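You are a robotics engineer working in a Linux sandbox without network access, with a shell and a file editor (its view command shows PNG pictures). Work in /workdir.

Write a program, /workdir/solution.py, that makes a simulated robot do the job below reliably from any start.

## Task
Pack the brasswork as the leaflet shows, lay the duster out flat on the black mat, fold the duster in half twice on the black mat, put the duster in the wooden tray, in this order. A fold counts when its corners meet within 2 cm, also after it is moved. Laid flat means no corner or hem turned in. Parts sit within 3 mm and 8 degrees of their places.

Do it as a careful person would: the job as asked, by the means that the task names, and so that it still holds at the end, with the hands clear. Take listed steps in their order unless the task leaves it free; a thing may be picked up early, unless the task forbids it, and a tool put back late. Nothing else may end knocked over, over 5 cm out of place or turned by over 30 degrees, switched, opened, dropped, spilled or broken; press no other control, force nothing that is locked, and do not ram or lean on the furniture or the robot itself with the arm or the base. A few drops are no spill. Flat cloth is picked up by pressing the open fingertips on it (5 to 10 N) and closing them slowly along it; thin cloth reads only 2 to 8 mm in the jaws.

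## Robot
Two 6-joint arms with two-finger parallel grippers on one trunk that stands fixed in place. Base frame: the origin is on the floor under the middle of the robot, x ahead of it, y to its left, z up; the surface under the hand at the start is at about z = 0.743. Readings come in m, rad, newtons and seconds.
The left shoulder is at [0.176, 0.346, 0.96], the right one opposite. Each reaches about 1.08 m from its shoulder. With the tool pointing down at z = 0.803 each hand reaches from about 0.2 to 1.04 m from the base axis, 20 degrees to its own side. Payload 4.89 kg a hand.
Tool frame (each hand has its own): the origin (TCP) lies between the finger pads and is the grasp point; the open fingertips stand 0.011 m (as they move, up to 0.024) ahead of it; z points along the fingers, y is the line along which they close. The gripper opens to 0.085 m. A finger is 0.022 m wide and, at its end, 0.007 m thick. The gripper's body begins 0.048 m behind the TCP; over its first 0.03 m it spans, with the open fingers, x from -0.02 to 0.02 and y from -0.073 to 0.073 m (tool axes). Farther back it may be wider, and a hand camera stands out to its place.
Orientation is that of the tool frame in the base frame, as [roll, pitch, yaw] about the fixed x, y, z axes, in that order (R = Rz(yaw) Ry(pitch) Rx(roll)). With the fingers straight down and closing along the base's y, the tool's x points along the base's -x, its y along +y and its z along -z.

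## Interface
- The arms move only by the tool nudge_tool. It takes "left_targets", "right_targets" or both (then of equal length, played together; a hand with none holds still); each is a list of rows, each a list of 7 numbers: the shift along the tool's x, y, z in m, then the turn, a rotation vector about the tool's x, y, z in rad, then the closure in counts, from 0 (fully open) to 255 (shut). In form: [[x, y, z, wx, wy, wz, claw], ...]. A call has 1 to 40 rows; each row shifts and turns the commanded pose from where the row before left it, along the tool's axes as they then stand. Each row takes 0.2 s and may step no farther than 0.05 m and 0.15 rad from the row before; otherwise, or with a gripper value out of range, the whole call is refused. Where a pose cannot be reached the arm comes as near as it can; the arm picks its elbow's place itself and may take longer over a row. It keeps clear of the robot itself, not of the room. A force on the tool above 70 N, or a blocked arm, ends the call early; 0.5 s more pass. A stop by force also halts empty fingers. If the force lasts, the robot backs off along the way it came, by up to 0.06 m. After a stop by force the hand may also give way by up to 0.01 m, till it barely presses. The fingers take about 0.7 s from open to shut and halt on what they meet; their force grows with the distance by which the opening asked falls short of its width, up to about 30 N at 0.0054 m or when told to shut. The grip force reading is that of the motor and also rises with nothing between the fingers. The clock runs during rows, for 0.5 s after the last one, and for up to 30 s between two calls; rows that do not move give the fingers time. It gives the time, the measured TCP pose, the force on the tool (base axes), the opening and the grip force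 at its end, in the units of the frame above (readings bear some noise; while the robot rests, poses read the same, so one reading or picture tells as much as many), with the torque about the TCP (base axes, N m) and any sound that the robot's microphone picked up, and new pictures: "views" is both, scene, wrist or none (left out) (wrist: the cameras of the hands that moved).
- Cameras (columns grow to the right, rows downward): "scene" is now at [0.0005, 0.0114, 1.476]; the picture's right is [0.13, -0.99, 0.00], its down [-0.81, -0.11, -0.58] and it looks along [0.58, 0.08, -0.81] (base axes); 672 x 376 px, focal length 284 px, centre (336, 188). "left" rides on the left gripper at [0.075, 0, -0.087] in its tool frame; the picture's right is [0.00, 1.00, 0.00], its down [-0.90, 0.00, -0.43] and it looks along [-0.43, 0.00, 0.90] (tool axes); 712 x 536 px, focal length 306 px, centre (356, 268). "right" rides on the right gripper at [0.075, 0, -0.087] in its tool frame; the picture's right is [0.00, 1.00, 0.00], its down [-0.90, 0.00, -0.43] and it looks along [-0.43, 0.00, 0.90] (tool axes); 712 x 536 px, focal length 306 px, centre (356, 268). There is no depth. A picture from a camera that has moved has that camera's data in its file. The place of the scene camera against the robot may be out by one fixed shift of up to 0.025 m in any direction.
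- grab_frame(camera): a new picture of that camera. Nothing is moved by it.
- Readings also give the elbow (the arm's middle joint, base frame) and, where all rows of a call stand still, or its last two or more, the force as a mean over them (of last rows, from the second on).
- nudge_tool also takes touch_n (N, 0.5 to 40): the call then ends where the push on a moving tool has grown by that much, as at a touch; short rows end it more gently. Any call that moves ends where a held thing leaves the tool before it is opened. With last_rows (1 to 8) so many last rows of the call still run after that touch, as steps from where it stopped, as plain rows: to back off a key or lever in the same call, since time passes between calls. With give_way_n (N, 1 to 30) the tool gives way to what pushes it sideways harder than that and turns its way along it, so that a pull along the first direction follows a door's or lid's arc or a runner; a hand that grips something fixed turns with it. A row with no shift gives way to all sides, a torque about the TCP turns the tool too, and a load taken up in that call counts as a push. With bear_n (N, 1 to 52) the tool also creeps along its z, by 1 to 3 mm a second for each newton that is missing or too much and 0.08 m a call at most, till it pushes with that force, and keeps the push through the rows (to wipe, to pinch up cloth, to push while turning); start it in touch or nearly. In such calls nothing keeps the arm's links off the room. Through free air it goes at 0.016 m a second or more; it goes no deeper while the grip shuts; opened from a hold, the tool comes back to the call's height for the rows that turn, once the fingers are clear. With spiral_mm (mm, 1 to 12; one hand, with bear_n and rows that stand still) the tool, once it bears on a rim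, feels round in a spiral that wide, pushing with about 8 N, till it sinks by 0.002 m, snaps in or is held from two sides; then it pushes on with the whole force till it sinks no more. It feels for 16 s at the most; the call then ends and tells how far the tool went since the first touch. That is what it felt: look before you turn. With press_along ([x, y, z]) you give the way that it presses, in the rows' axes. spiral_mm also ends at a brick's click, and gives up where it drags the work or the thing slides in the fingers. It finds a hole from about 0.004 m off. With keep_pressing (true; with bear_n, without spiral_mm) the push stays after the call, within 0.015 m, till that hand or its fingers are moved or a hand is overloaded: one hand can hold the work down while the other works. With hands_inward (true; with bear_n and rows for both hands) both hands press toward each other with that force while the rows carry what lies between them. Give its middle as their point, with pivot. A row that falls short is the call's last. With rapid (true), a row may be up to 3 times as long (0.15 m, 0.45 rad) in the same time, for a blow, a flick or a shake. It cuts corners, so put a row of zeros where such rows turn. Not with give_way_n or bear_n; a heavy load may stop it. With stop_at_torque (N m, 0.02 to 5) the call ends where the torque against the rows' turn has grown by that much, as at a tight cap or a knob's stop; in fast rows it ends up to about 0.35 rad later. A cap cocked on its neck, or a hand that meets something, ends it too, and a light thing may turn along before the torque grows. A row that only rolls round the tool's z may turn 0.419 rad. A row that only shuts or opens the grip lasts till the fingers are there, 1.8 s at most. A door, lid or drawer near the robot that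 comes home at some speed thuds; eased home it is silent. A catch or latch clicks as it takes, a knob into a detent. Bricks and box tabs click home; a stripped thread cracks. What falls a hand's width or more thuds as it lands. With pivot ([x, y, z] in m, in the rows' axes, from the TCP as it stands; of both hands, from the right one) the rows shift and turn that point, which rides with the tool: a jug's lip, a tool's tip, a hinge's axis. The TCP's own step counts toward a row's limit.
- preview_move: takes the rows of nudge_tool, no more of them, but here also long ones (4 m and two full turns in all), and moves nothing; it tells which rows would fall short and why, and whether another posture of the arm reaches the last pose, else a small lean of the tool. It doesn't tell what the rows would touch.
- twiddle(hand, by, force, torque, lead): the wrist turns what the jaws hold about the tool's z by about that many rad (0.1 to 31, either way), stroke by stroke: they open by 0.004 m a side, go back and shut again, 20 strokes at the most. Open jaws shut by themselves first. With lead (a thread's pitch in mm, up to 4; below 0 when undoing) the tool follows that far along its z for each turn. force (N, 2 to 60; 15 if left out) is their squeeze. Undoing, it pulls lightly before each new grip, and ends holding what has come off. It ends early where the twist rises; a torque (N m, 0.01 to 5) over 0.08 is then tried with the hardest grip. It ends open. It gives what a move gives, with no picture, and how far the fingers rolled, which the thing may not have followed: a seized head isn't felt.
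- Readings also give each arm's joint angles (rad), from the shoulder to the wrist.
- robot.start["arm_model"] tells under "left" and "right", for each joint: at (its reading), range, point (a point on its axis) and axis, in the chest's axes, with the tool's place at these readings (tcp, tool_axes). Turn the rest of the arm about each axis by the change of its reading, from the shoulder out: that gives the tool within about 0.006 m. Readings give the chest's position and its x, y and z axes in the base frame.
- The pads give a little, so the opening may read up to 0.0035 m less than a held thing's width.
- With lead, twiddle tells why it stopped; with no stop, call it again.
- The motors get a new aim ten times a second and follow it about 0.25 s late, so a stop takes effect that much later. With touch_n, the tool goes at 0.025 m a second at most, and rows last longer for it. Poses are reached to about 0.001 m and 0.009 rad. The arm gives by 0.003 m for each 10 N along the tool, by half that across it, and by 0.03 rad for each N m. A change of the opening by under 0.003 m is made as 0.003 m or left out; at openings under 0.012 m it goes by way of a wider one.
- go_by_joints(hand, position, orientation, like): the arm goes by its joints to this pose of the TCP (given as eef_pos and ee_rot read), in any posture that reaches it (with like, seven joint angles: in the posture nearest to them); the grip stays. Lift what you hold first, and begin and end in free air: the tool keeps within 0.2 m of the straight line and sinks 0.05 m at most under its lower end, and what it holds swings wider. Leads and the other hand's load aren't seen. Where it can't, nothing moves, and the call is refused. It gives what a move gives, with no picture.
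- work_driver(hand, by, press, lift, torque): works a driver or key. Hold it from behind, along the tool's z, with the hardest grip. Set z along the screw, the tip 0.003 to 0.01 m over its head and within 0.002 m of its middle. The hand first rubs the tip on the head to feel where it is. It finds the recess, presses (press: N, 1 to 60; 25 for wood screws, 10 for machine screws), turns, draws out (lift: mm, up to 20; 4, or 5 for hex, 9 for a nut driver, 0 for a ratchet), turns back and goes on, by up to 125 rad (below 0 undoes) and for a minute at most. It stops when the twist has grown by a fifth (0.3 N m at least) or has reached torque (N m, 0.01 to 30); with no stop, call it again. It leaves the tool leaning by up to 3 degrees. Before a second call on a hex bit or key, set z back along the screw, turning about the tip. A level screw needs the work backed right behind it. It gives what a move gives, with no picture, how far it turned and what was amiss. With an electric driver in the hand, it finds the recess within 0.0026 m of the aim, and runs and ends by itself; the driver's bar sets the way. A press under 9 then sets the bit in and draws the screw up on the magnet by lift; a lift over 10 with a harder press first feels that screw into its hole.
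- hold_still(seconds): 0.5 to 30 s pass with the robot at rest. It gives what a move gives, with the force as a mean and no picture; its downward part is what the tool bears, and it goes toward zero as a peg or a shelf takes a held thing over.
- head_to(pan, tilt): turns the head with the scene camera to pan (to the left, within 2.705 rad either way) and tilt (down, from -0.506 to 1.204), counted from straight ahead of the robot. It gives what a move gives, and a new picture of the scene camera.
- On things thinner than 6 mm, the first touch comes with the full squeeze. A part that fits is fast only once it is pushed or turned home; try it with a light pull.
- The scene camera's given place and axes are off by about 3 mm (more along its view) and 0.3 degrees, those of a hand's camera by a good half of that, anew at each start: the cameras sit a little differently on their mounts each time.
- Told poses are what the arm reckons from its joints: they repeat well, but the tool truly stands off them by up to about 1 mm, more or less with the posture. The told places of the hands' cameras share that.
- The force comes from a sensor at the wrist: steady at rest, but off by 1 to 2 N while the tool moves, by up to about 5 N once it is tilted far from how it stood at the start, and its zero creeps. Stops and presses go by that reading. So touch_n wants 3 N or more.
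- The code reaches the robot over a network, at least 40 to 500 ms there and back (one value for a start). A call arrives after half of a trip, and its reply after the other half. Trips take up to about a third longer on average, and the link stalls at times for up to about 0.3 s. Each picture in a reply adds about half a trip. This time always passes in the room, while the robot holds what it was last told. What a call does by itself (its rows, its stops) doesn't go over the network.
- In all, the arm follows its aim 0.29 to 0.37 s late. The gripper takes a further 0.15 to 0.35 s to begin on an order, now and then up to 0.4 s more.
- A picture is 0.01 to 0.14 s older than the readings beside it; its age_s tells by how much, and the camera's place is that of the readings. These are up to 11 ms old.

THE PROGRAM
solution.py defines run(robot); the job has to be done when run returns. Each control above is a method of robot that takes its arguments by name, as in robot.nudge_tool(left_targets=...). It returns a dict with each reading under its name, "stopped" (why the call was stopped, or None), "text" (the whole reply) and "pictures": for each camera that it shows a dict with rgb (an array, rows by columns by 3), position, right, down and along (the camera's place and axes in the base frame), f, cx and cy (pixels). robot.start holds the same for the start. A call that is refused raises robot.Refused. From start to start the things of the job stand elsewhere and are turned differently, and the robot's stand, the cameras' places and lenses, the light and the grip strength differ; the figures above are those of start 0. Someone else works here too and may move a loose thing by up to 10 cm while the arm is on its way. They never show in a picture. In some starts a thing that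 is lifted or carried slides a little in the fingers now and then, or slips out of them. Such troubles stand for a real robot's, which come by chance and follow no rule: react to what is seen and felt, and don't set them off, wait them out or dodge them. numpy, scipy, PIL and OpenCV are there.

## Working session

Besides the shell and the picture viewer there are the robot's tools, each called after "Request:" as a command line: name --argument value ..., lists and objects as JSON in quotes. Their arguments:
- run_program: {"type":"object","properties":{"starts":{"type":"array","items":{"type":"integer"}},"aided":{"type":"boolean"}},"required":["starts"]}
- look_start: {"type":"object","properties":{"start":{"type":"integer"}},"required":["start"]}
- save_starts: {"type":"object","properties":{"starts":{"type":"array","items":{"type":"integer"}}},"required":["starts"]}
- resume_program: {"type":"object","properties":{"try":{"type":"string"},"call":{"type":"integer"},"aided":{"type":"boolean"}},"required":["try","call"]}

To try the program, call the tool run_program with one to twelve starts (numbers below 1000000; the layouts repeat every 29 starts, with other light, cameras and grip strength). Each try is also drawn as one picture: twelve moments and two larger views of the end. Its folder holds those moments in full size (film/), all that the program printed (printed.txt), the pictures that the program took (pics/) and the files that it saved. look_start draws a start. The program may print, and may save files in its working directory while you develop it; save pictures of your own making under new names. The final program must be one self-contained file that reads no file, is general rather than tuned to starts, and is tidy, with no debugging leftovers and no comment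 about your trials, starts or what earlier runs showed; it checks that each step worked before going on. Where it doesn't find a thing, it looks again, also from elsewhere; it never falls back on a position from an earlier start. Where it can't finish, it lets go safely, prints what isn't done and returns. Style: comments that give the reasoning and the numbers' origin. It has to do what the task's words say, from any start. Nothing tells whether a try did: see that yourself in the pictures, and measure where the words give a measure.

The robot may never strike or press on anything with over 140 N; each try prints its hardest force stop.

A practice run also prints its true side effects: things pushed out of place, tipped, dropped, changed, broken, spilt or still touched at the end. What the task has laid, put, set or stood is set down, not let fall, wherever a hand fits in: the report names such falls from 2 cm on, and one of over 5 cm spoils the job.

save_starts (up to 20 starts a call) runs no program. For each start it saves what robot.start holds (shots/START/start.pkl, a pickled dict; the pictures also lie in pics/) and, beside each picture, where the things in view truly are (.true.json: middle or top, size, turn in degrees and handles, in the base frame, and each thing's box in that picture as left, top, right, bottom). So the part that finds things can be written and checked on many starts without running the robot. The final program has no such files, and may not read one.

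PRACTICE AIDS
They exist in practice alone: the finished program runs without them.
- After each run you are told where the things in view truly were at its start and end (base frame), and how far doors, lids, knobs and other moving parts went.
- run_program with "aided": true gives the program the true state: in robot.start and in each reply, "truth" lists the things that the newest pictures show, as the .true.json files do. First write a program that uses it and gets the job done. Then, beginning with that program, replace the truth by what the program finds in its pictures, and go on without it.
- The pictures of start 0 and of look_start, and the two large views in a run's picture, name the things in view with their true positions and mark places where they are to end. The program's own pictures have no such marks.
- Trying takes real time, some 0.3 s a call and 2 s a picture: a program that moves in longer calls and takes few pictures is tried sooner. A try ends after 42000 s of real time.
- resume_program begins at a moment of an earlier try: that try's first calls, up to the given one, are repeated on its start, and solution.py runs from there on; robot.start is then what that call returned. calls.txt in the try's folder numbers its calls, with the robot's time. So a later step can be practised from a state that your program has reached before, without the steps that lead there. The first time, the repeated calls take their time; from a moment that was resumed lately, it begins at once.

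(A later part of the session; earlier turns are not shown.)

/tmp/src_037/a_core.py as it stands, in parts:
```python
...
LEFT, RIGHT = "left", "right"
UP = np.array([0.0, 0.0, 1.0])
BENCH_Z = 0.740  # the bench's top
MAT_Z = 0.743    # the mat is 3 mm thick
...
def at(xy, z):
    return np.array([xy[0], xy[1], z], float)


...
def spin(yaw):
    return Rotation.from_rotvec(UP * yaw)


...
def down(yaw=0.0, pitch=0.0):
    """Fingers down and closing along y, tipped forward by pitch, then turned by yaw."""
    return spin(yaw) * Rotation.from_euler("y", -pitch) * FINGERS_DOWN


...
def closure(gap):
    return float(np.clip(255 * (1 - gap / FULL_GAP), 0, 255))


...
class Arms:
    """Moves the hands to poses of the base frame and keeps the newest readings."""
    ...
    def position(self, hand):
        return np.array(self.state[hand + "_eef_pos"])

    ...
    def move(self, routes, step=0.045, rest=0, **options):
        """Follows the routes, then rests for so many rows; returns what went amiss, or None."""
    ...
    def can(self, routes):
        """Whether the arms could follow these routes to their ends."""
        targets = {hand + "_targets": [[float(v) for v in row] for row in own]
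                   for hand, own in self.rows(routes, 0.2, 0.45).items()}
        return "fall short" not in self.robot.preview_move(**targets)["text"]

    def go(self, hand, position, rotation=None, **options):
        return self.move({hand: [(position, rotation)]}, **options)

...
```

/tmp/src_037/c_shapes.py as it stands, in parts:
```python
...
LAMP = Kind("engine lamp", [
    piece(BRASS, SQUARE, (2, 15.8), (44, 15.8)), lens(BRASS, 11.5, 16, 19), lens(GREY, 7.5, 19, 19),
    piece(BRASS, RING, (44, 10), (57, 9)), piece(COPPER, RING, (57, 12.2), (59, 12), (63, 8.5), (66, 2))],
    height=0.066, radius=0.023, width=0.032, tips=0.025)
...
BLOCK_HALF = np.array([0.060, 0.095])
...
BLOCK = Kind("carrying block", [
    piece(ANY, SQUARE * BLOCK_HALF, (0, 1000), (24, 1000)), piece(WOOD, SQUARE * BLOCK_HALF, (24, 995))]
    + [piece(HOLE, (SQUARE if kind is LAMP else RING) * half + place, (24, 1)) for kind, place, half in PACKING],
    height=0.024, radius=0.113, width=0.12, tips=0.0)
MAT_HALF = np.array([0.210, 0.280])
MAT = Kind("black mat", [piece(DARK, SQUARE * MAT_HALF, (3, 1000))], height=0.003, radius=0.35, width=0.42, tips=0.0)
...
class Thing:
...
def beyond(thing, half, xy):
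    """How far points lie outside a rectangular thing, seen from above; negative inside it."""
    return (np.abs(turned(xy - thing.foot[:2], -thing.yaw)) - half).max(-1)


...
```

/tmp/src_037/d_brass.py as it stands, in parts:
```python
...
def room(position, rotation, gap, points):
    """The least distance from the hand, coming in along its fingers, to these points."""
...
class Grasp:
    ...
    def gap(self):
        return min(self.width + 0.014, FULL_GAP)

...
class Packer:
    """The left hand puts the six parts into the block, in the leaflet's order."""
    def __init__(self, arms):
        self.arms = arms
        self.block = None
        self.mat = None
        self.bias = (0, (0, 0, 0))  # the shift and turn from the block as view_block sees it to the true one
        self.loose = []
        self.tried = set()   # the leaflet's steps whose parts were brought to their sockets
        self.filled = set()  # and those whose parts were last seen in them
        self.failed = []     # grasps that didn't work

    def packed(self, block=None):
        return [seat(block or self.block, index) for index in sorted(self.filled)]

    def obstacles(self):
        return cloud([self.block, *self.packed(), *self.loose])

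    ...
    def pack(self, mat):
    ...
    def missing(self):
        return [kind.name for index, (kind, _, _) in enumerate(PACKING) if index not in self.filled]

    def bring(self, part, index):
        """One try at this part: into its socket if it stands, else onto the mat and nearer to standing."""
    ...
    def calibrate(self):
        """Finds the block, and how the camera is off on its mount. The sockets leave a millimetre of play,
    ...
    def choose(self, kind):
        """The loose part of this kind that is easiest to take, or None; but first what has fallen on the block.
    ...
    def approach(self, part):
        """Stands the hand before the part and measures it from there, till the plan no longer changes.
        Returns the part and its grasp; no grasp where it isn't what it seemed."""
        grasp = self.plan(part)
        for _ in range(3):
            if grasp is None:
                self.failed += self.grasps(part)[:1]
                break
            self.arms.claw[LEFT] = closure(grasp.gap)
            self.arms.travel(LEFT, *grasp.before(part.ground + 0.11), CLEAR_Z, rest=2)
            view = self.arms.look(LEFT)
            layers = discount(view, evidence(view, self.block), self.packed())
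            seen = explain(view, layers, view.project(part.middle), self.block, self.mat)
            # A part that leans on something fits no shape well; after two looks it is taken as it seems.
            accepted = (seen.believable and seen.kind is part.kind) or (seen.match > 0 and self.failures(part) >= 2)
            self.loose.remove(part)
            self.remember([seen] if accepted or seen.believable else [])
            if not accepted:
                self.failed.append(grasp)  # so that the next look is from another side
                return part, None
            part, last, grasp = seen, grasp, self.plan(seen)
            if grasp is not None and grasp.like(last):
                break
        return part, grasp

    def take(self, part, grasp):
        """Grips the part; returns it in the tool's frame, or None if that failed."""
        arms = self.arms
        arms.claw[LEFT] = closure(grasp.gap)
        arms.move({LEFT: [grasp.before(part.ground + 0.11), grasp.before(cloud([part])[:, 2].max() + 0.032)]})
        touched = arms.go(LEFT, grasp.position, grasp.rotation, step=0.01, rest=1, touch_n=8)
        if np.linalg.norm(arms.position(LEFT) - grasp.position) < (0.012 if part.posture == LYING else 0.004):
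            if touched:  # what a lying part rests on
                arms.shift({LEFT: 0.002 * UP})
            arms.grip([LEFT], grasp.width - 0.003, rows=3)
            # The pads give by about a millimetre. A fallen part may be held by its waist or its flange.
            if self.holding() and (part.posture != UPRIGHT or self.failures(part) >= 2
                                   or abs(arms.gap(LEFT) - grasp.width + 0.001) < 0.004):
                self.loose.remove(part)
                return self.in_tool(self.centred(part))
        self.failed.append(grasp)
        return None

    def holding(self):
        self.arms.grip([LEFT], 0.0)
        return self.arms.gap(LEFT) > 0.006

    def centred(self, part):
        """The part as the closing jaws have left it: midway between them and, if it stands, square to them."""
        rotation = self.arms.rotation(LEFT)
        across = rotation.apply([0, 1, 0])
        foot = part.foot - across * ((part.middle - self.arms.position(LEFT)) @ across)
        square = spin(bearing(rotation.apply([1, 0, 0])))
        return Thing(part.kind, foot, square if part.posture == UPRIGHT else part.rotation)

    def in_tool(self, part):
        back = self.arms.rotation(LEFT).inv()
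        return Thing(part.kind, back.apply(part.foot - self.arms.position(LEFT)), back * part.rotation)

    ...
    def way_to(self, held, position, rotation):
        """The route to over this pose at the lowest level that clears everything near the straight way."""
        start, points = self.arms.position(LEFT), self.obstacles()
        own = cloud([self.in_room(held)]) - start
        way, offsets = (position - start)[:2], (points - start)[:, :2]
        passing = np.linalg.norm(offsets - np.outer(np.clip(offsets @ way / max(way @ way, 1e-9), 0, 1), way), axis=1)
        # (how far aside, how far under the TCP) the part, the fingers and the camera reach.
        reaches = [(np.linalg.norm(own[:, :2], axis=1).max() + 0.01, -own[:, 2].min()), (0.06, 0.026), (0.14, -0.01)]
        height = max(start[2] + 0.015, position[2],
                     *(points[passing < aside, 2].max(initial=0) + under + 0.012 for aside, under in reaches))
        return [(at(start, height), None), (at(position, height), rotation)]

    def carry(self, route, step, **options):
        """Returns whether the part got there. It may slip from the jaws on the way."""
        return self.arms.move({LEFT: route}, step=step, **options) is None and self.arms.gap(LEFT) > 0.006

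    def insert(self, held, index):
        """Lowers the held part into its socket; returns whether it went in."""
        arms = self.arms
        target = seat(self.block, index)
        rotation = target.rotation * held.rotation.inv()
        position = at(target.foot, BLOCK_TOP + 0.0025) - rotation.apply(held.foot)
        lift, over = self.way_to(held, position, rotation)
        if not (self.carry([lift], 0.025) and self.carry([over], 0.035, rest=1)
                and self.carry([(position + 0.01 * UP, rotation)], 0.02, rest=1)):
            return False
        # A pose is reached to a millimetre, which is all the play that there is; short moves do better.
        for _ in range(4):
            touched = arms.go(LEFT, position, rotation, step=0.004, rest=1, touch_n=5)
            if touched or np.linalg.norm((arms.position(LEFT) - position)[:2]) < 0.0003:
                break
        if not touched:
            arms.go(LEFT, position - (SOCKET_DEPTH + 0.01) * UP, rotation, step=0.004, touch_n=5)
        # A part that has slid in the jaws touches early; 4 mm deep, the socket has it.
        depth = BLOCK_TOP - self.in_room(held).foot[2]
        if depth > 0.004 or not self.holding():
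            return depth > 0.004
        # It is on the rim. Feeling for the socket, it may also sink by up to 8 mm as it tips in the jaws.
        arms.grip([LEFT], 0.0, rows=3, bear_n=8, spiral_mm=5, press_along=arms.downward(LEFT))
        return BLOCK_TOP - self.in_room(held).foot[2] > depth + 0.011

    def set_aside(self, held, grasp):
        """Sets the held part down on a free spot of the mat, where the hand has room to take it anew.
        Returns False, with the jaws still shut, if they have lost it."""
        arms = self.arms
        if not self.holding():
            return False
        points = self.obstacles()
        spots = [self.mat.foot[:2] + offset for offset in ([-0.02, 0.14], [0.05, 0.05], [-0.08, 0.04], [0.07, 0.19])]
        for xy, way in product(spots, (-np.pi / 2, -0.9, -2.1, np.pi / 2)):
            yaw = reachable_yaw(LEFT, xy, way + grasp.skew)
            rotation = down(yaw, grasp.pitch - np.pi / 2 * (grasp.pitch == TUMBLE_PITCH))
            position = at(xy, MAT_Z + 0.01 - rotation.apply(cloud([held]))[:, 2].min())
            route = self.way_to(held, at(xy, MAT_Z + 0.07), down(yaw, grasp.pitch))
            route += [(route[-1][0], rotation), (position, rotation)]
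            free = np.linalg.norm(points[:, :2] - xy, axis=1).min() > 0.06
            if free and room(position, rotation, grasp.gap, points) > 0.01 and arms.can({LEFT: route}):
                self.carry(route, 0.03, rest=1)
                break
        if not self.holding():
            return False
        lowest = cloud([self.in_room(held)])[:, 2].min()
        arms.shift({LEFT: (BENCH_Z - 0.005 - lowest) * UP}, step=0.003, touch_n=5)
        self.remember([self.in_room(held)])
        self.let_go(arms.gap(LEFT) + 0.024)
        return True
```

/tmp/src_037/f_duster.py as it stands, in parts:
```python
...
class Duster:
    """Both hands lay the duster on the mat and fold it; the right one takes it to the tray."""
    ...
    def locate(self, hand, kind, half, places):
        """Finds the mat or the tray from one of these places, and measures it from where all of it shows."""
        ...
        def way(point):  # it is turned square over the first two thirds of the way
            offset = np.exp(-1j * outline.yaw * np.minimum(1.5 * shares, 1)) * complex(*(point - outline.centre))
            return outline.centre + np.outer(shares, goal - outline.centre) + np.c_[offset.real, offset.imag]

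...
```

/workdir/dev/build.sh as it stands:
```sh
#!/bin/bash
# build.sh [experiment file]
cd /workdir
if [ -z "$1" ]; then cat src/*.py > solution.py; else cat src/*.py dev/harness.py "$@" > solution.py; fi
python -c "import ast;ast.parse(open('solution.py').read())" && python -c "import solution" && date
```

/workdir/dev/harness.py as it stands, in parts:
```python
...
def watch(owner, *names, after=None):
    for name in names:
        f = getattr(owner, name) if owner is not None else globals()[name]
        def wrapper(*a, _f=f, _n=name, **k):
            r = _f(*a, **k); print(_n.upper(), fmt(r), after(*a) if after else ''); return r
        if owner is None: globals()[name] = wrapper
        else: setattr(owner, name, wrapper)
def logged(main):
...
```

```bash
cd /workdir; python - <<'E'
p='src/d_brass.py'; s=open(p).read()
def rep(a,b):
    global s
    assert s.count(a)==1,a
    s=s.replace(a,b)
rep("""        self.failed = []     # grasps that didn't work
""","""        self.failed = []     # grasps that didn't work
        self.opening = 0.0   # at which the jaws hold their part
        self.sag = 0.0       # how much lower than it was taken that part may hang
""")
rep("""                self.loose.remove(part)
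                return self.in_tool(self.centred(part))
""","""                self.loose.remove(part)
                self.opening, self.sag = arms.gap(LEFT), 0.0
                return self.in_tool(self.centred(part))
""")
rep("""        reaches = [(np.linalg.norm(own[:, :2], axis=1).max() + 0.01, -own[:, 2].min()), (0.06, 0.026), (0.14, -0.01)]
        height = max(start[2] + 0.015, position[2],
                     *(points[passing < aside, 2].max(initial=0) + under + 0.012 for aside, under in reaches))
        return [(at(start, height), None), (at(position, height), rotation)]

    def carry(self, route, step, **options):
        \"\"\"Returns whether the part got there. It may slip from the jaws on the way.\"\"\"
        return self.arms.move({LEFT: route}, step=step, **options) is None and self.arms.gap(LEFT) > 0.006
""","""        radius = np.linalg.norm(own[:, :2], axis=1).max() + 0.01
        reaches = [(radius, self.sag - own[:, 2].min()), (0.06, 0.026), (0.14, -0.01)]
        height = max(start[2] + 0.015, position[2],
                     *(points[passing < aside, 2].max(initial=BENCH_Z) + under + 0.012 for aside, under in reaches))
        # A part that has slid down would push the block away, so a leg of the route ends just short of that.
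        level = np.linspace(at(start, height), at(position, height), 61)
        halt = np.argmax(beyond(self.block, BLOCK_HALF, level[:, :2]) < radius)
        return [(level[0], None)] + [(level[halt], rotation)] * bool(halt) + [(level[-1], rotation)]

    def carry(self, held, route, step):
        \"\"\"Returns whether the part got there as it was held. The opening, read after each leg, tells if it has
        left the jaws or slid down to where it is narrower; at the worst it then hangs by its top.\"\"\"
        for pose in route:
            amiss = self.arms.go(LEFT, *pose, step=step, rest=1)
            if abs(self.arms.gap(LEFT) - self.opening) > 0.003:
                self.opening, self.sag = self.arms.gap(LEFT), held.kind.height - held.kind.tips
                return False
            if amiss:
                return False
        return True
""")
rep("""        lift, over = self.way_to(held, position, rotation)
        if not (self.carry([lift], 0.025) and self.carry([over], 0.035, rest=1)
                and self.carry([(position + 0.01 * UP, rotation)], 0.02, rest=1)):
""","""        lift, *across = self.way_to(held, position, rotation)
        if not (self.carry(held, [lift], 0.025) and self.carry(held, across, 0.035)
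                and self.carry(held, [(position + 0.01 * UP, rotation)], 0.02)):
""")
rep("""            route = self.way_to(held, at(xy, MAT_Z + 0.07), down(yaw, grasp.pitch))
            route += [(route[-1][0], rotation), (position, rotation)]
            free = np.linalg.norm(points[:, :2] - xy, axis=1).min() > 0.06
            if free and room(position, rotation, grasp.gap, points) > 0.01 and arms.can({LEFT: route}):
                self.carry(route, 0.03, rest=1)
                break
""","""            over = (at(xy, MAT_Z + 0.07), down(yaw, grasp.pitch))
            route = self.way_to(held, *over)
            free = np.linalg.norm(points[:, :2] - xy, axis=1).min() > 0.06
            if (free and room(position, rotation, grasp.gap, points) > 0.01
                    and arms.can({LEFT: route + [(route[-1][0], rotation), (position, rotation)]})):
                # If it slides on the way, it goes on higher up.
                if any(self.holding() and self.carry(held, self.way_to(held, *over), 0.03) for _ in range(2)):
                    self.carry(held, [(arms.position(LEFT), rotation), (position + self.sag * UP, rotation)], 0.03)
                break
""")
rep("""        arms = self.arms
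        if not self.holding():
            return False
        points = self.obstacles()
        spots =""","""        arms, points = self.arms, self.obstacles()
        spots =""")
open(p,'w').write(s)
E
cat > dev/e15.py <<'E'

watch(Packer, 'carry', 'set_aside', 'insert', 'take', after=lambda s, *a: 'opening %.4f sag %.3f' % (s.opening, s.sag))
watch(Packer, 'approach', 'inspect', after=lambda s, *a: str(s.filled))
def main(robot):
    arms = Arms(robot); packer, duster = Packer(arms), Duster(arms)
    if robot.start['time'] > 100:
        arms.claw[LEFT] = closure(0.0)
        packer.block = Thing(BLOCK, at([0.526, 0.535], BENCH_Z), spin(np.radians(6)))
        packer.mat = Thing(MAT, at([0.485, 0.1], BENCH_Z), spin(0.0))
        packer.tried = {0}; packer.filled = {0}
        held = packer.in_tool(Thing(LAMP, arms.position(LEFT) - 0.049 * UP, spin(0.0)))
        packer.opening, packer.sag = 0.031, 0.0
        grasp = Grasp(arms.position(LEFT), 0.0, 0.0, 0.032, 0)
        packer.carry(held, [(arms.position(LEFT), None)], 0.03)
        packer.set_aside(held, grasp)
        for _ in range(3):
            if 1 in packer.filled: break
            packer.bring(packer.choose(LAMP), 1)
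        return
    arms.go(RIGHT, [0.55, -0.35, 1.0], down())
    packer.calibrate()
    beside = packer.block.foot[:2] - [0.035, 0.395]
    duster.mat = duster.locate(LEFT, MAT, MAT_HALF, [beside, beside + [0.05, -0.1], beside + [-0.05, 0.1]])
    packer.pack(duster.mat)
    print('MISSING', packer.missing())
run = logged(main)
E
awk 'length>120' src/*.py; sed -n '/    # Carrying/,$p' src/d_brass.py; dev/build.sh dev/e15.py
```

```text
    # Carrying

    def way_to(self, held, position, rotation):
        """The route to over this pose at the lowest level that clears everything near the straight way."""
        start, points = self.arms.position(LEFT), self.obstacles()
        own = cloud([self.in_room(held)]) - start
        way, offsets = (position - start)[:2], (points - start)[:, :2]
        passing = np.linalg.norm(offsets - np.outer(np.clip(offsets @ way / max(way @ way, 1e-9), 0, 1), way), axis=1)
        # (how far aside, how far under the TCP) the part, the fingers and the camera reach.
        radius = np.linalg.norm(own[:, :2], axis=1).max() + 0.01
        reaches = [(radius, self.sag - own[:, 2].min()), (0.06, 0.026), (0.14, -0.01)]
        height = max(start[2] + 0.015, position[2],
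                     *(points[passing < aside, 2].max(initial=BENCH_Z) + under + 0.012 for aside, under in reaches))
        # A part that has slid down would push the block away, so a leg of the route ends just short of that.
        level = np.linspace(at(start, height), at(position, height), 61)
        halt = np.argmax(beyond(self.block, BLOCK_HALF, level[:, :2]) < radius)
        return [(level[0], None)] + [(level[halt], rotation)] * bool(halt) + [(level[-1], rotation)]

    def carry(self, held, route, step):
        """Returns whether the part got there as it was held. The opening, read after each leg, tells if it has
        left the jaws or slid down to where it is narrower; at the worst it then hangs by its top."""
        for pose in route:
            amiss = self.arms.go(LEFT, *pose, step=step, rest=1)
            if abs(self.arms.gap(LEFT) - self.opening) > 0.003:
                self.opening, self.sag = self.arms.gap(LEFT), held.kind.height - held.kind.tips
                return False
            if amiss:
                return False
        return True

    def insert(self, held, index):
        """Lowers the held part into its socket; returns whether it went in."""
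        arms = self.arms
        target = seat(self.block, index)
        rotation = target.rotation * held.rotation.inv()
        position = at(target.foot, BLOCK_TOP + 0.0025) - rotation.apply(held.foot)
        lift, *across = self.way_to(held, position, rotation)
        if not (self.carry(held, [lift], 0.025) and self.carry(held, across, 0.035)
                and self.carry(held, [(position + 0.01 * UP, rotation)], 0.02)):
            return False
        # A pose is reached to a millimetre, which is all the play that there is; short moves do better.
        for _ in range(4):
            touched = arms.go(LEFT, position, rotation, step=0.004, rest=1, touch_n=5)
            if touched or np.linalg.norm((arms.position(LEFT) - position)[:2]) < 0.0003:
                break
        if not touched:
            arms.go(LEFT, position - (SOCKET_DEPTH + 0.01) * UP, rotation, step=0.004, touch_n=5)
        # A part that has slid in the jaws touches early; 4 mm deep, the socket has it.
        depth = BLOCK_TOP - self.in_room(held).foot[2]
        if depth > 0.004 or not self.holding():
            return depth > 0.004
        # It is on the rim. Feeling for the socket, it may also sink by up to 8 mm as it tips in the jaws.
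        arms.grip([LEFT], 0.0, rows=3, bear_n=8, spiral_mm=5, press_along=arms.downward(LEFT))
        return BLOCK_TOP - self.in_room(held).foot[2] > depth + 0.011

    def set_aside(self, held, grasp):
        """Sets the held part down on a free spot of the mat, where the hand has room to take it anew.
        Returns False, with the jaws still shut, if they have lost it."""
        arms, points = self.arms, self.obstacles()
        spots = [self.mat.foot[:2] + offset for offset in ([-0.02, 0.14], [0.05, 0.05], [-0.08, 0.04], [0.07, 0.19])]
        for xy, way in product(spots, (-np.pi / 2, -0.9, -2.1, np.pi / 2)):
            yaw = reachable_yaw(LEFT, xy, way + grasp.skew)
            rotation = down(yaw, grasp.pitch - np.pi / 2 * (grasp.pitch == TUMBLE_PITCH))
            position = at(xy, MAT_Z + 0.01 - rotation.apply(cloud([held]))[:, 2].min())
            over = (at(xy, MAT_Z + 0.07), down(yaw, grasp.pitch))
            route = self.way_to(held, *over)
            free = np.linalg.norm(points[:, :2] - xy, axis=1).min() > 0.06
            if (free and room(position, rotation, grasp.gap, points) > 0.01
                    and arms.can({LEFT: route + [(route[-1][0], rotation), (position, rotation)]})):
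                # If it slides on the way, it goes on higher up.
                if any(self.holding() and self.carry(held, self.way_to(held, *over), 0.03) for _ in range(2)):
                    self.carry(held, [(arms.position(LEFT), rotation), (position + self.sag * UP, rotation)], 0.03)
                break
        if not self.holding():
            return False
        lowest = cloud([self.in_room(held)])[:, 2].min()
        arms.shift({LEFT: (BENCH_Z - 0.005 - lowest) * UP}, step=0.003, touch_n=5)
        self.remember([self.in_room(held)])
        self.let_go(arms.gap(LEFT) + 0.024)
        return True
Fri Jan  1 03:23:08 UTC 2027
```

Request:
resume_program --try "037_start287" --call 95

```text
start 287: the program ran to its end; ended at 269 s after 39 calls; force stops 0; side effects: none; picture: runs/039_start287/film.png
truly, at the start (base frame, m): engine lamp middle [0.348, 0.651, 0.773], turned 162.0 degrees; safety valve middle [0.332, 0.441, 0.769], turned -143.0 degrees; engine lamp middle [0.34, 0.513, 0.773], turned 178.0 degrees; grease cup middle [0.526, 0.661, 0.758], turned 102.0 degrees; whistle middle [0.32, 0.578, 0.777], turned 64.0 degrees; grease cup middle [0.401, 0.485, 0.758], turned -1.0 degrees; duster middle [0.722, -0.365, 0.742], its own corners [[0.481, -0.262, 0.746], [0.615, -0.583, 0.703], [0.965, -0.47, 0.741], [0.818, -0.118, 0.741]], 100% lying open; black mat top [0.485, 0.1, 0.743], turned 90.0 degrees; brass tray top [0.42, -0.32, 0.745], turned -90.0 degrees; wooden tray middle [0.42, -0.32, 0.754], turned -90.0 degrees
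truly, at the end (base frame, m): engine lamp middle [0.558, 0.477, 0.781], turned -84.0 degrees; safety valve middle [0.332, 0.441, 0.769], turned -143.0 degrees; engine lamp middle [0.545, 0.595, 0.781], turned -84.0 degrees; grease cup middle [0.526, 0.661, 0.758], turned 102.0 degrees; grease cup middle [0.401, 0.485, 0.758], turned -1.0 degrees; duster middle [0.722, -0.365, 0.742], its own corners [[0.481, -0.262, 0.746], [0.615, -0.583, 0.703], [0.965, -0.47, 0.741], [0.818, -0.118, 0.741]], 100% lying open; black mat top [0.485, 0.1, 0.743], turned 90.0 degrees; brass tray top [0.42, -0.32, 0.745], turned -90.0 degrees; carrying block middle [0.525, 0.534, 0.752], turned -84.0 degrees; leaflet middle [0.791, 0.487, 0.873], turned -76.0 degrees; wooden tray middle [0.42, -0.32, 0.754], turned -90.0 degrees
```

```bash
cd /workdir; cat runs/039_start287/log.txt | cut -c1-220
```

```text
  #1 nudge_tool  L[2] [0.5473 0.4349 0.8222] F[0.0, -1.7, 0.4] gap 0.0228 t=193.0
CARRY False opening 0.0228 sag 0.041
  #2 preview_move  PREVIEW every row is in reach
  #3 nudge_tool  L[1] [0.5473 0.4349 0.8223] F[-0.2, -1.6, 0.7] gap 0.0228 t=194.4
  #4 nudge_tool  L[3] [0.5472 0.4349 0.8643] F[0.0, -1.0, -0.2] gap 0.0228 t=195.9
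  #5 nudge_tool  L[13] [0.465  0.2403 0.8638] F[0.7, -0.3, -0.5] gap 0.0228 t=199.4
CARRY True opening 0.0228 sag 0.041
  #6 nudge_tool  L[2] [0.4654 0.2404 0.8636] F[0.3, -0.5, 0.1] gap 0.0228 t=200.7
  #7 nudge_tool  L[2] [0.4647 0.2392 0.8414] F[0.5, -0.8, 0.0] gap 0.0228 t=202.0
CARRY True opening 0.0228 sag 0.041
  #8 nudge_tool  L[1] [0.4647 0.2392 0.8415] F[0.4, -0.8, 0.3] gap 0.0228 t=203.2
  #9 nudge_tool {'touch_n': 5} L[20] [0.4645 0.2392 0.8238] F[0.7, -0.5, 0.7] gap 0.0228 t=205.6 STOP: stopped in row 8 (left hand): the force on the tool changed by as much as was asked; the commanded pose now li
  #10 nudge_tool  L[2] [0.4655 0.2394 0.8236] F[0.0, -0.8, 0.5] gap 0.0468 t=207.1
  #11 nudge_tool  L[3] [0.4652 0.2392 0.8743] F[0.1, -0.2, 0.1] gap 0.0468 t=208.6
SET_ASIDE True 
SET_ASIDE True opening 0.0228 sag 0.041
  #12 nudge_tool  L[15] [0.5256 0.596  1.0889] F[-0.6, -0.8, 0.3] gap 0.0852 t=212.5
  #13 grab_frame {'camera': 'left'}
FIND_PARTS [engine lamp [0.4474 0.2449 0.743 ] yaw 1.667 m 0.84; safety valve [0.332  0.4424 0.74  ] yaw 0.000 m 0.77; grease cup [0.4006 0.4857 0.74  ] yaw 0.000 m 0.86; grease cup [0.527  0.6617 0.74  ] yaw 0.000 m 0.8
  #14 preview_move  PREVIEW every row is in reach
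  #15 nudge_tool  L[18] [0.4642 0.2157 0.8848] F[0.0, -0.3, 1.3] gap 0.0464 t=222.8
  #16 grab_frame {'camera': 'left'}
  #17 preview_move  PREVIEW every row is in reach
  #18 nudge_tool  L[27] [0.4476 0.248  0.8531] F[0.3, -0.4, 0.8] gap 0.0464 t=231.7
  #19 grab_frame {'camera': 'left'}
  #20 preview_move  PREVIEW every row is in reach
APPROACH [engine lamp [0.4492 0.2427 0.743 ] yaw 1.697 m 0.82; Grasp [0.4492 0.2427 0.7918] yaw -1.44 pitch 0.00 skew 0.0 merit 0.0089] 
APPROACH [engine lamp [0.4492 0.2427 0.743 ] yaw 1.697 m 0.82; Grasp [0.4492 0.2427 0.7918] yaw -1.44 pitch 0.00 skew 0.0 merit 0.0089] {0}
  #21 nudge_tool  L[2] [0.449  0.2428 0.8407] F[0.0, -0.1, 0.9] gap 0.0464 t=235.5
  #22 nudge_tool {'touch_n': 8} L[6] [0.449  0.2424 0.792 ] F[0.3, -0.6, 0.4] gap 0.0464 t=238.6
  #23 nudge_tool  L[3] [0.4489 0.2425 0.7921] F[-0.2, -0.6, 0.4] gap 0.0319 t=240.5
  #24 nudge_tool  L[1] [0.4489 0.2425 0.7921] F[0.2, -0.9, 0.6] gap 0.0319 t=242.3
TAKE engine lamp [0.0005 0.0002 0.0491] yaw -0.000 m 0.00 
TAKE engine lamp [0.0005 0.0002 0.0491] yaw -0.000 m 0.00 opening 0.0319 sag 0.000
  #25 nudge_tool  L[3] [0.449  0.2425 0.8231] F[0.0, -1.1, -0.6] gap 0.0319 t=243.8
CARRY True opening 0.0319 sag 0.000
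  #26 nudge_tool  L[13] [0.5266 0.4074 0.8234] F[0.2, -0.8, -0.3] gap 0.0319 t=247.3
  #27 nudge_tool  L[4] [0.5604 0.4786 0.8227] F[0.2, -0.6, -0.9] gap 0.0319 t=249.1
CARRY True opening 0.0319 sag 0.000
  #28 nudge_tool  L[2] [0.5604 0.4785 0.8262] F[-0.2, -0.2, -0.9] gap 0.0319 t=250.4
CARRY True opening 0.0319 sag 0.000
  #29 nudge_tool {'touch_n': 5} L[4] [0.5602 0.4787 0.8159] F[0.1, -1.0, -0.1] gap 0.0319 t=252.1
  #30 nudge_tool {'touch_n': 5} L[2] [0.5605 0.4773 0.8153] F[-0.2, -0.9, -0.3] gap 0.0319 t=253.4
  #31 nudge_tool {'touch_n': 5} L[2] [0.56   0.4785 0.8151] F[-0.3, -0.6, 0.1] gap 0.0319 t=254.7
  #32 nudge_tool {'touch_n': 5} L[2] [0.5602 0.4784 0.8157] F[-0.5, -0.7, 0.0] gap 0.0319 t=256.0
  #33 nudge_tool {'touch_n': 5} L[7] [0.5606 0.4784 0.8129] F[0.4, -0.6, 1.9] gap 0.0319 t=257.4 STOP: stopped in row 3 (left hand): the force on the tool changed by as much as was asked; the commanded pose now li
  #34 nudge_tool  L[1] [0.5606 0.4784 0.8129] F[0.1, 0.0, 0.8] gap 0.0319 t=258.5
  #35 nudge_tool {'bear_n': 8, 'spiral_mm': 5, 'press_along': [0.0019999986666669333, 0.010592434315769525, 0.9999418984824064]} L[3] [0.5612 0.4776 0.7968] F[-0.7, -0.4, 1.5] gap 0.0319 t=263.8 STOP: stopped in row 3 (l
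INSERT np.True_ 
INSERT np.True_ opening 0.0319 sag 0.000
  #36 nudge_tool  L[2] [0.5612 0.4777 0.7969] F[0.0, -0.5, 1.1] gap 0.0420 t=265.5
  #37 nudge_tool  L[3] [0.5602 0.4776 0.8652] F[0.3, -0.4, -0.2] gap 0.0420 t=267.0
  #38 nudge_tool  L[4] [0.5266 0.5354 0.8998] F[-0.4, -0.2, 0.6] gap 0.0852 t=268.7
  #39 grab_frame {'camera': 'left'}
INSPECT None ({0, 1}, '[0.5255 0.535  0.74  ] yaw 0.092 m 0.00', '')
INSPECT None {0, 1}
```

Request:
run_program --starts '[287]' --aided true

```text
start 287: the program ran to its end; ended at 240 s after 131 calls; force stops 0; side effects: none; picture: runs/040_start287/film.png
truly, at the start (base frame, m): engine lamp middle [0.348, 0.651, 0.773], turned 162.0 degrees; safety valve middle [0.332, 0.441, 0.769], turned -143.0 degrees; engine lamp middle [0.34, 0.513, 0.773], turned 178.0 degrees; grease cup middle [0.526, 0.661, 0.758], turned 102.0 degrees; whistle middle [0.32, 0.578, 0.777], turned 64.0 degrees; grease cup middle [0.401, 0.485, 0.758], turned -1.0 degrees; duster middle [0.722, -0.365, 0.742], its own corners [[0.481, -0.262, 0.746], [0.615, -0.583, 0.703], [0.965, -0.47, 0.741], [0.818, -0.118, 0.741]], 100% lying open; black mat top [0.485, 0.1, 0.743], turned 90.0 degrees; brass tray top [0.42, -0.32, 0.745], turned -90.0 degrees; wooden tray middle [0.42, -0.32, 0.754], turned -90.0 degrees
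truly, at the end (base frame, m): engine lamp middle [0.546, 0.434, 0.781], turned -90.0 degrees; safety valve middle [0.547, 0.495, 0.777], turned -144.0 degrees; engine lamp middle [0.546, 0.555, 0.781], turned -91.0 degrees; grease cup middle [0.489, 0.435, 0.766], turned 102.0 degrees; whistle middle [0.49, 0.495, 0.785], turned 62.0 degrees; grease cup middle [0.491, 0.555, 0.766], turned -1.0 degrees; duster middle [0.722, -0.365, 0.742], its own corners [[0.481, -0.262, 0.746], [0.615, -0.583, 0.703], [0.965, -0.47, 0.741], [0.818, -0.118, 0.741]], 100% lying open; brass tray top [0.42, -0.32, 0.745], turned -90.0 degrees; carrying block middle [0.52, 0.495, 0.752], turned -90.0 degrees; leaflet middle [0.791, 0.487, 0.873], turned -76.0 degrees; wooden tray middle [0.42, -0.32, 0.754], turned -90.0 degrees
```

```bash
cd /workdir; dev/build.sh; grep -v "PREVIEW\|grab_frame" runs/040_start287/log.txt | grep -v "^\(TAKE\|INSERT\|APPROACH\|SET_ASIDE\).* $" | cut -c1-150 | sed -n '20,150p'; tail -1 runs/040_start287/log.txt
```

```text
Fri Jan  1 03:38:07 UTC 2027
CARRY True opening 0.0319 sag 0.000
  #26 nudge_tool  L[13] [0.4296 0.5306 0.8358] F[-0.3, -0.4, -0.9] gap 0.0319 t=60.8
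  #27 nudge_tool  L[5] [0.5467 0.5549 0.8349] F[-0.4, -0.7, -0.7] gap 0.0319 t=62.7
CARRY True opening 0.0319 sag 0.000
  #28 nudge_tool  L[2] [0.548  0.5551 0.8249] F[-0.3, -0.4, -0.1] gap 0.0319 t=64.0
CARRY True opening 0.0319 sag 0.000
  #29 nudge_tool {'touch_n': 5} L[4] [0.5474 0.5552 0.8149] F[0.1, -0.5, -1.1] gap 0.0319 t=65.7
  #30 nudge_tool {'touch_n': 5} L[7] [0.5473 0.5552 0.8013] F[0.1, -0.7, 0.7] gap 0.0319 t=67.7 STOP: stopped in row 6 (left hand): the force on the t
INSERT np.True_ opening 0.0319 sag 0.000
  #31 nudge_tool  L[2] [0.5473 0.5551 0.8013] F[-0.1, -0.8, 0.1] gap 0.0420 t=69.4
  #32 nudge_tool  L[3] [0.5478 0.5555 0.8646] F[0.0, -1.1, 0.1] gap 0.0420 t=70.9
  #33 nudge_tool  L[4] [0.5192 0.4944 0.9003] F[0.0, 0.1, 0.4] gap 0.0852 t=72.6
INSPECT None ({0}, '[0.5197 0.495  0.74  ] yaw -0.006 m 0.00 (err mm [-0.3 -0.   0. ] tilt 0 yaw -90.0)', 'v[332,441,769]/0/-143.0 l[546,555,781]/0/-9
INSPECT None {0}
  #36 nudge_tool  L[18] [0.3473 0.6513 0.8491] F[-0.1, -0.8, 0.6] gap 0.0460 t=78.6
APPROACH [engine lamp [0.347  0.6492 0.74  ] yaw 1.270 m 0.88 (err mm [-0.5 -0.4  0. ] tilt 0 yaw 162.0); Grasp [0.347  0.6492 0.7888] yaw -1.87 pitch
  #39 nudge_tool  L[2] [0.3467 0.6489 0.8378] F[0.3, -0.2, 0.7] gap 0.0460 t=82.7
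  #40 nudge_tool {'touch_n': 8} L[6] [0.3475 0.6492 0.789 ] F[0.7, -0.5, 0.4] gap 0.0460 t=85.8
  #41 nudge_tool  L[3] [0.3475 0.6492 0.7891] F[0.4, -0.7, 0.1] gap 0.0319 t=87.7
  #42 nudge_tool  L[1] [0.3475 0.6492 0.7892] F[0.4, -0.5, 0.8] gap 0.0319 t=89.5
TAKE engine lamp [-0.0003  0.0001  0.0492] yaw 0.000 m 0.00 opening 0.0319 sag 0.000
  #43 nudge_tool  L[4] [0.3475 0.6495 0.8445] F[-0.2, -0.5, -1.1] gap 0.0319 t=91.2
CARRY True opening 0.0319 sag 0.000
  #44 nudge_tool  L[15] [0.4312 0.5602 0.8444] F[-0.1, -0.3, -0.7] gap 0.0319 t=95.2
  #45 nudge_tool  L[6] [0.5476 0.4357 0.8435] F[-0.4, 0.1, -0.5] gap 0.0319 t=97.3
CARRY True opening 0.0319 sag 0.000
  #46 nudge_tool  L[2] [0.5475 0.4345 0.8254] F[0.1, -0.2, -0.3] gap 0.0319 t=98.6
CARRY True opening 0.0319 sag 0.000
  #47 nudge_tool {'touch_n': 5} L[4] [0.547  0.4359 0.8162] F[1.2, -0.7, 0.2] gap 0.0319 t=100.3
  #48 nudge_tool {'touch_n': 5} L[2] [0.5469 0.4345 0.8156] F[-0.4, 0.5, -0.1] gap 0.0319 t=101.7
  #49 nudge_tool {'touch_n': 5} L[2] [0.5475 0.4346 0.8161] F[0.0, -0.3, -0.5] gap 0.0319 t=103.1
  #50 nudge_tool {'touch_n': 5} L[2] [0.5475 0.4354 0.8156] F[-0.2, -0.4, -0.4] gap 0.0319 t=104.4
  #51 nudge_tool {'touch_n': 5} L[7] [0.5475 0.4342 0.8022] F[-0.2, -0.8, 0.0] gap 0.0319 t=106.3 STOP: stopped in row 6 (left hand): the force on the
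INSERT np.True_ opening 0.0319 sag 0.000
  #52 nudge_tool  L[2] [0.5478 0.4343 0.8022] F[0.0, -0.6, 0.1] gap 0.0420 t=108.0
  #53 nudge_tool  L[3] [0.5481 0.4345 0.8649] F[-0.3, -0.8, 0.2] gap 0.0420 t=109.5
  #54 nudge_tool  L[4] [0.5194 0.4952 0.9   ] F[0.2, -0.2, -0.3] gap 0.0852 t=111.2
INSPECT None ({0, 1}, '[0.5196 0.4952 0.74  ] yaw -0.005 m 0.00 (err mm [-0.4  0.2  0. ] tilt 0 yaw -90.0)', 'l[546,434,781]/0/-90.0 v[332,441,769]/0/
INSPECT None {0, 1}
  #57 nudge_tool  L[8] [0.34   0.4422 0.8503] F[-0.1, -0.7, 0.8] gap 0.0451 t=115.5
APPROACH [safety valve [0.332  0.4408 0.74  ] yaw 0.000 m 0.89 (err mm [-0.  -0.2  0. ] tilt 0 yaw -143.0); Grasp [0.3343 0.4408 0.8013] yaw 0.00 pitc
  #60 nudge_tool  L[2] [0.3393 0.44   0.8299] F[0.1, -1.2, 0.6] gap 0.0451 t=119.3
  #61 nudge_tool {'touch_n': 8} L[4] [0.3337 0.4418 0.8018] F[0.2, -0.4, 0.3] gap 0.0451 t=121.7
  #62 nudge_tool  L[3] [0.3339 0.4409 0.8015] F[0.5, 0.2, 0.3] gap 0.0293 t=123.6
  #63 nudge_tool  L[1] [0.3339 0.4409 0.8015] F[0.1, -0.8, 3.2] gap 0.0293 t=124.9
TAKE safety valve [-0.0072  0.      0.0611] yaw 0.000 m 0.00 up [ 0.1475 -0.0016 -0.9891] opening 0.0293 sag 0.000
  #64 nudge_tool  L[4] [0.3339 0.4413 0.8515] F[0.1, -0.5, -1.3] gap 0.0293 t=126.6
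CARRY True opening 0.0293 sag 0.000
  #65 nudge_tool  L[4] [0.4319 0.4654 0.8514] F[-0.6, -0.5, -0.9] gap 0.0293 t=128.3
  #66 nudge_tool  L[5] [0.5487 0.4945 0.852 ] F[-0.5, -0.7, -1.1] gap 0.0293 t=130.2
CARRY True opening 0.0293 sag 0.000
  #67 nudge_tool  L[2] [0.5499 0.4956 0.8382] F[0.4, -0.8, -0.4] gap 0.0293 t=131.5
CARRY True opening 0.0293 sag 0.000
  #68 nudge_tool {'touch_n': 5} L[4] [0.5497 0.495  0.8279] F[-0.2, -0.9, -0.9] gap 0.0293 t=133.2
  #69 nudge_tool {'touch_n': 5} L[7] [0.5501 0.495  0.8099] F[0.1, -1.5, 1.0] gap 0.0293 t=135.4 STOP: stopped in row 7 (left hand): the force on the 
INSERT np.True_ opening 0.0293 sag 0.000
  #70 nudge_tool  L[2] [0.5489 0.4947 0.8096] F[0.4, -0.6, 0.5] gap 0.0413 t=137.2
  #71 nudge_tool  L[3] [0.5565 0.4949 0.8653] F[0.1, 0.0, 0.2] gap 0.0413 t=138.7
  #72 nudge_tool  L[5] [0.5193 0.4945 0.8999] F[0.7, -0.9, -0.1] gap 0.0852 t=140.6
INSPECT None ({0, 1, 2}, '[0.5198 0.495  0.74  ] yaw -0.006 m 0.00 (err mm [-0.2  0.   0. ] tilt 0 yaw -90.0)', 'l[546,434,781]/0/-90.0 v[547,495,777]
INSPECT None {0, 1, 2}
  #75 nudge_tool  L[6] [0.4001 0.4845 0.8493] F[0.2, -0.5, 0.7] gap 0.0437 t=145.0
APPROACH [grease cup [0.4008 0.4848 0.74  ] yaw 0.000 m 0.84 (err mm [-0.2 -0.2  0. ] tilt 0 yaw -1.0); Grasp [0.4008 0.4848 0.785 ] yaw -0.00 pitch 0
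  #78 nudge_tool  L[2] [0.4011 0.4846 0.8067] F[0.0, -1.1, -0.1] gap 0.0437 t=148.9
  #79 nudge_tool {'touch_n': 8} L[4] [0.4007 0.4853 0.7851] F[0.5, -1.2, 0.5] gap 0.0437 t=150.9
  #80 nudge_tool  L[3] [0.4007 0.4853 0.7852] F[0.3, -1.3, 0.6] gap 0.0288 t=152.8
  #81 nudge_tool  L[1] [0.4007 0.4853 0.7852] F[0.3, -0.9, 0.6] gap 0.0288 t=154.6
TAKE grease cup [-0.     -0.0001  0.0452] yaw 0.000 m 0.00 opening 0.0288 sag 0.000
  #82 nudge_tool  L[4] [0.4003 0.4851 0.8522] F[0.1, -0.8, -0.3] gap 0.0288 t=156.3
CARRY True opening 0.0288 sag 0.000
  #83 nudge_tool  L[3] [0.4365 0.514  0.8514] F[0.1, -0.6, 0.0] gap 0.0288 t=157.8
  #84 nudge_tool  L[3] [0.4901 0.5543 0.8523] F[-0.6, -1.1, -0.3] gap 0.0288 t=159.3
CARRY True opening 0.0288 sag 0.000
  #85 nudge_tool  L[3] [0.4903 0.5554 0.8217] F[0.4, -0.1, -0.1] gap 0.0288 t=160.9
CARRY True opening 0.0288 sag 0.000
  #86 nudge_tool {'touch_n': 5} L[4] [0.4901 0.5553 0.8116] F[0.2, -0.9, 0.1] gap 0.0288 t=162.6
  #87 nudge_tool {'touch_n': 5} L[7] [0.4905 0.5547 0.793 ] F[0.8, -0.8, 0.8] gap 0.0288 t=164.8 STOP: stopped in row 7 (left hand): the force on the 
INSERT np.True_ opening 0.0288 sag 0.000
  #88 nudge_tool  L[2] [0.4905 0.5546 0.793 ] F[0.5, -0.8, 1.1] gap 0.0396 t=166.5
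  #89 nudge_tool  L[3] [0.4895 0.5546 0.8652] F[-0.2, -0.6, 0.4] gap 0.0396 t=168.0
  #90 nudge_tool  L[4] [0.5196 0.4949 0.8997] F[0.1, -0.3, 0.2] gap 0.0852 t=169.7
INSPECT None ({0, 1, 2, 3}, '[0.5196 0.495  0.74  ] yaw -0.005 m 0.00 (err mm [-0.4 -0.   0. ] tilt 0 yaw -90.0)', 'l[546,434,781]/0/-90.0 v[547,495,7
INSPECT None {0, 1, 2, 3}
  #93 nudge_tool  L[7] [0.5264 0.662  0.8503] F[0.5, -0.5, 1.1] gap 0.0437 t=174.2
APPROACH [grease cup [0.5259 0.6609 0.74  ] yaw 0.000 m 0.86 (err mm [-0.1 -0.1  0. ] tilt 0 yaw 102.0); Grasp [0.5259 0.6609 0.785 ] yaw 0.00 pitch 0
  #96 nudge_tool  L[2] [0.526  0.6608 0.8064] F[0.6, -0.2, 0.3] gap 0.0437 t=178.1
  #97 nudge_tool {'touch_n': 8} L[4] [0.5259 0.6607 0.7851] F[-0.1, -0.9, 0.4] gap 0.0437 t=180.1
  #98 nudge_tool  L[3] [0.5259 0.6608 0.7851] F[0.1, -0.8, 0.7] gap 0.0283 t=182.6
  #99 nudge_tool  L[1] [0.5259 0.6608 0.7852] F[0.0, -0.7, 0.6] gap 0.0283 t=183.9
TAKE grease cup [-0.0001 -0.0001  0.0452] yaw -0.000 m 0.00 opening 0.0283 sag 0.000
  #100 nudge_tool  L[4] [0.5259 0.6609 0.8522] F[0.4, -0.6, -0.6] gap 0.0283 t=185.6
CARRY True opening 0.0283 sag 0.000
  #101 nudge_tool  L[3] [0.5179 0.612  0.8514] F[0.4, -0.2, -0.1] gap 0.0283 t=187.1
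  #102 nudge_tool  L[7] [0.4882 0.4342 0.8514] F[0.0, -0.2, -0.2] gap 0.0283 t=189.5
CARRY True opening 0.0283 sag 0.000
  #103 nudge_tool  L[3] [0.4902 0.4359 0.8219] F[0.2, -0.5, 0.0] gap 0.0283 t=191.0
CARRY True opening 0.0283 sag 0.000
  #104 nudge_tool {'touch_n': 5} L[4] [0.4893 0.435  0.8119] F[0.4, -0.9, 0.3] gap 0.0283 t=192.7
  #105 nudge_tool {'touch_n': 5} L[7] [0.489  0.4349 0.7931] F[-0.1, -0.5, 1.9] gap 0.0283 t=194.9 STOP: stopped in row 7 (left hand): the force on th
INSERT np.True_ opening 0.0283 sag 0.000
  #106 nudge_tool  L[2] [0.4889 0.4349 0.793 ] F[0.2, -0.8, 1.0] gap 0.0391 t=196.6
  #107 nudge_tool  L[3] [0.489  0.4348 0.865 ] F[0.2, -1.1, 0.0] gap 0.0391 t=198.1
  #108 nudge_tool  L[4] [0.5202 0.4946 0.9001] F[0.3, -0.6, 0.6] gap 0.0852 t=200.5
INSPECT None ({0, 1, 2, 3, 4}, '[0.5197 0.4951 0.74  ] yaw -0.011 m 0.00 (err mm [-0.3  0.1  0. ] tilt 0 yaw -90.0)', 'l[546,434,781]/0/-90.0 v[547,49
INSPECT None {0, 1, 2, 3, 4}
  #111 nudge_tool  L[8] [0.3187 0.578  0.8507] F[0.4, -1.0, 0.8] gap 0.0316 t=204.7
APPROACH [whistle [0.3195 0.5775 0.74  ] yaw 0.000 m 0.93 (err mm [-0.5 -0.5  0.5] tilt 0 yaw 64.0); Grasp [0.3195 0.5775 0.8042] yaw -0.00 pitch 0.00
  #114 nudge_tool  L[2] [0.32   0.5783 0.8469] F[0.2, -0.7, 0.8] gap 0.0316 t=208.8
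  #115 nudge_tool {'touch_n': 8} L[6] [0.3191 0.5773 0.8041] F[0.2, -0.4, 0.8] gap 0.0316 t=211.6
  #116 nudge_tool  L[3] [0.3191 0.5773 0.8042] F[0.3, -0.4, 0.6] gap 0.0180 t=213.5
  #117 nudge_tool  L[1] [0.3191 0.5773 0.8042] F[0.2, -0.2, 0.9] gap 0.0180 t=215.3
TAKE whistle [-0.0003  0.0001  0.0642] yaw -0.000 m 0.00 opening 0.0180 sag 0.000
  #118 nudge_tool  L[3] [0.319  0.5771 0.8441] F[-0.4, -0.6, -0.9] gap 0.0180 t=216.8
CARRY True opening 0.0180 sag 0.000
  #119 nudge_tool  L[5] [0.4412 0.5176 0.8445] F[-0.4, -0.7, -0.5] gap 0.0180 t=218.7
  #120 nudge_tool  L[3] [0.4892 0.496  0.8435] F[0.0, -0.4, 0.0] gap 0.0180 t=220.2
CARRY True opening 0.0180 sag 0.000
  #121 nudge_tool  L[2] [0.4895 0.495  0.8411] F[-0.3, -0.3, 0.3] gap 0.0180 t=221.6
CARRY True opening 0.0180 sag 0.000
  #122 nudge_tool {'touch_n': 5} L[4] [0.4896 0.4954 0.8308] F[0.6, -1.1, -0.1] gap 0.0180 t=223.3
  #123 nudge_tool {'touch_n': 5} L[2] [0.4885 0.4952 0.8306] F[0.5, -0.9, 0.1] gap 0.0180 t=224.6
  #124 nudge_tool {'touch_n': 5} L[2] [0.4893 0.4961 0.8305] F[0.4, -0.9, 0.0] gap 0.0180 t=225.9
  #125 nudge_tool {'touch_n': 5} L[2] [0.4894 0.4954 0.8302] F[0.2, -0.8, 0.0] gap 0.0180 t=227.2
  #126 nudge_tool {'touch_n': 5} L[7] [0.4895 0.4953 0.8122] F[0.7, -1.3, 0.7] gap 0.0180 t=229.5 STOP: stopped in row 7 (left hand): the force on the
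INSERT np.True_ opening 0.0180 sag 0.000
  #127 nudge_tool  L[2] [0.4895 0.4953 0.8122] F[0.3, -1.0, 0.8] gap 0.0276 t=231.0
  #128 nudge_tool  L[3] [0.4892 0.4951 0.8649] F[-0.2, -0.6, 0.0] gap 0.0276 t=232.5
  #129 nudge_tool  L[4] [0.52   0.4953 0.9005] F[0.3, -0.9, 0.4] gap 0.0852 t=234.9
INSPECT None ({0, 1, 2, 3, 4, 5}, '[0.5194 0.4953 0.74  ] yaw -0.010 m 0.00 (err mm [-0.6  0.3  0. ] tilt 0 yaw -90.0)', 'l[546,434,781]/0/-90.0 v[547
INSPECT None {0, 1, 2, 3, 4, 5}
MISSING []
MISSING []
```

```bash
cd /workdir; cat > dev/e16.py <<'E'

def main(robot):
    arms = Arms(robot); packer = Packer(arms)
    packer.block = Thing(BLOCK, at([0.52, 0.495], BENCH_Z), spin(0.0))
    packer.mat = Thing(MAT, at([0.485, 0.1], BENCH_Z), spin(0.0))
    packer.tried = {0}; packer.filled = {0}
    for _ in range(5):
        if 1 in packer.filled: break
        packer.bring(packer.choose(LAMP), 1)
    print('FILLED', packer.filled)
run = logged(main)
E
dev/build.sh dev/e15.py dev/e16.py
```

```text
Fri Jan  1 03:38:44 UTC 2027
```

Request:
resume_program --try "037_start287" --call 53

```text
start 287: the program ran to its end; ended at 290 s after 91 calls; force stops 0; side effects: none; picture: runs/041_start287/film.png
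truly, at the start (base frame, m): engine lamp middle [0.348, 0.651, 0.773], turned 162.0 degrees; safety valve middle [0.332, 0.441, 0.769], turned -143.0 degrees; engine lamp middle [0.34, 0.513, 0.773], turned 178.0 degrees; grease cup middle [0.526, 0.661, 0.758], turned 102.0 degrees; whistle middle [0.32, 0.578, 0.777], turned 64.0 degrees; grease cup middle [0.401, 0.485, 0.758], turned -1.0 degrees; duster middle [0.722, -0.365, 0.742], its own corners [[0.481, -0.262, 0.746], [0.615, -0.583, 0.703], [0.965, -0.47, 0.741], [0.818, -0.118, 0.741]], 100% lying open; black mat top [0.485, 0.1, 0.743], turned 90.0 degrees; brass tray top [0.42, -0.32, 0.745], turned -90.0 degrees; wooden tray middle [0.42, -0.32, 0.754], turned -90.0 degrees
truly, at the end (base frame, m): engine lamp middle [0.546, 0.435, 0.781], turned -91.0 degrees; safety valve middle [0.332, 0.441, 0.769], turned -143.0 degrees; engine lamp middle [0.546, 0.555, 0.781], turned -91.0 degrees; grease cup middle [0.526, 0.661, 0.758], turned 102.0 degrees; grease cup middle [0.401, 0.485, 0.758], turned -1.0 degrees; duster middle [0.722, -0.365, 0.742], its own corners [[0.481, -0.262, 0.746], [0.615, -0.583, 0.703], [0.965, -0.47, 0.741], [0.818, -0.118, 0.741]], 100% lying open; black mat top [0.485, 0.1, 0.743], turned 90.0 degrees; brass tray top [0.42, -0.32, 0.745], turned -90.0 degrees; carrying block middle [0.519, 0.495, 0.752], turned -90.0 degrees; leaflet middle [0.791, 0.487, 0.873], turned -76.0 degrees; wooden tray middle [0.42, -0.32, 0.754], turned -90.0 degrees
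```

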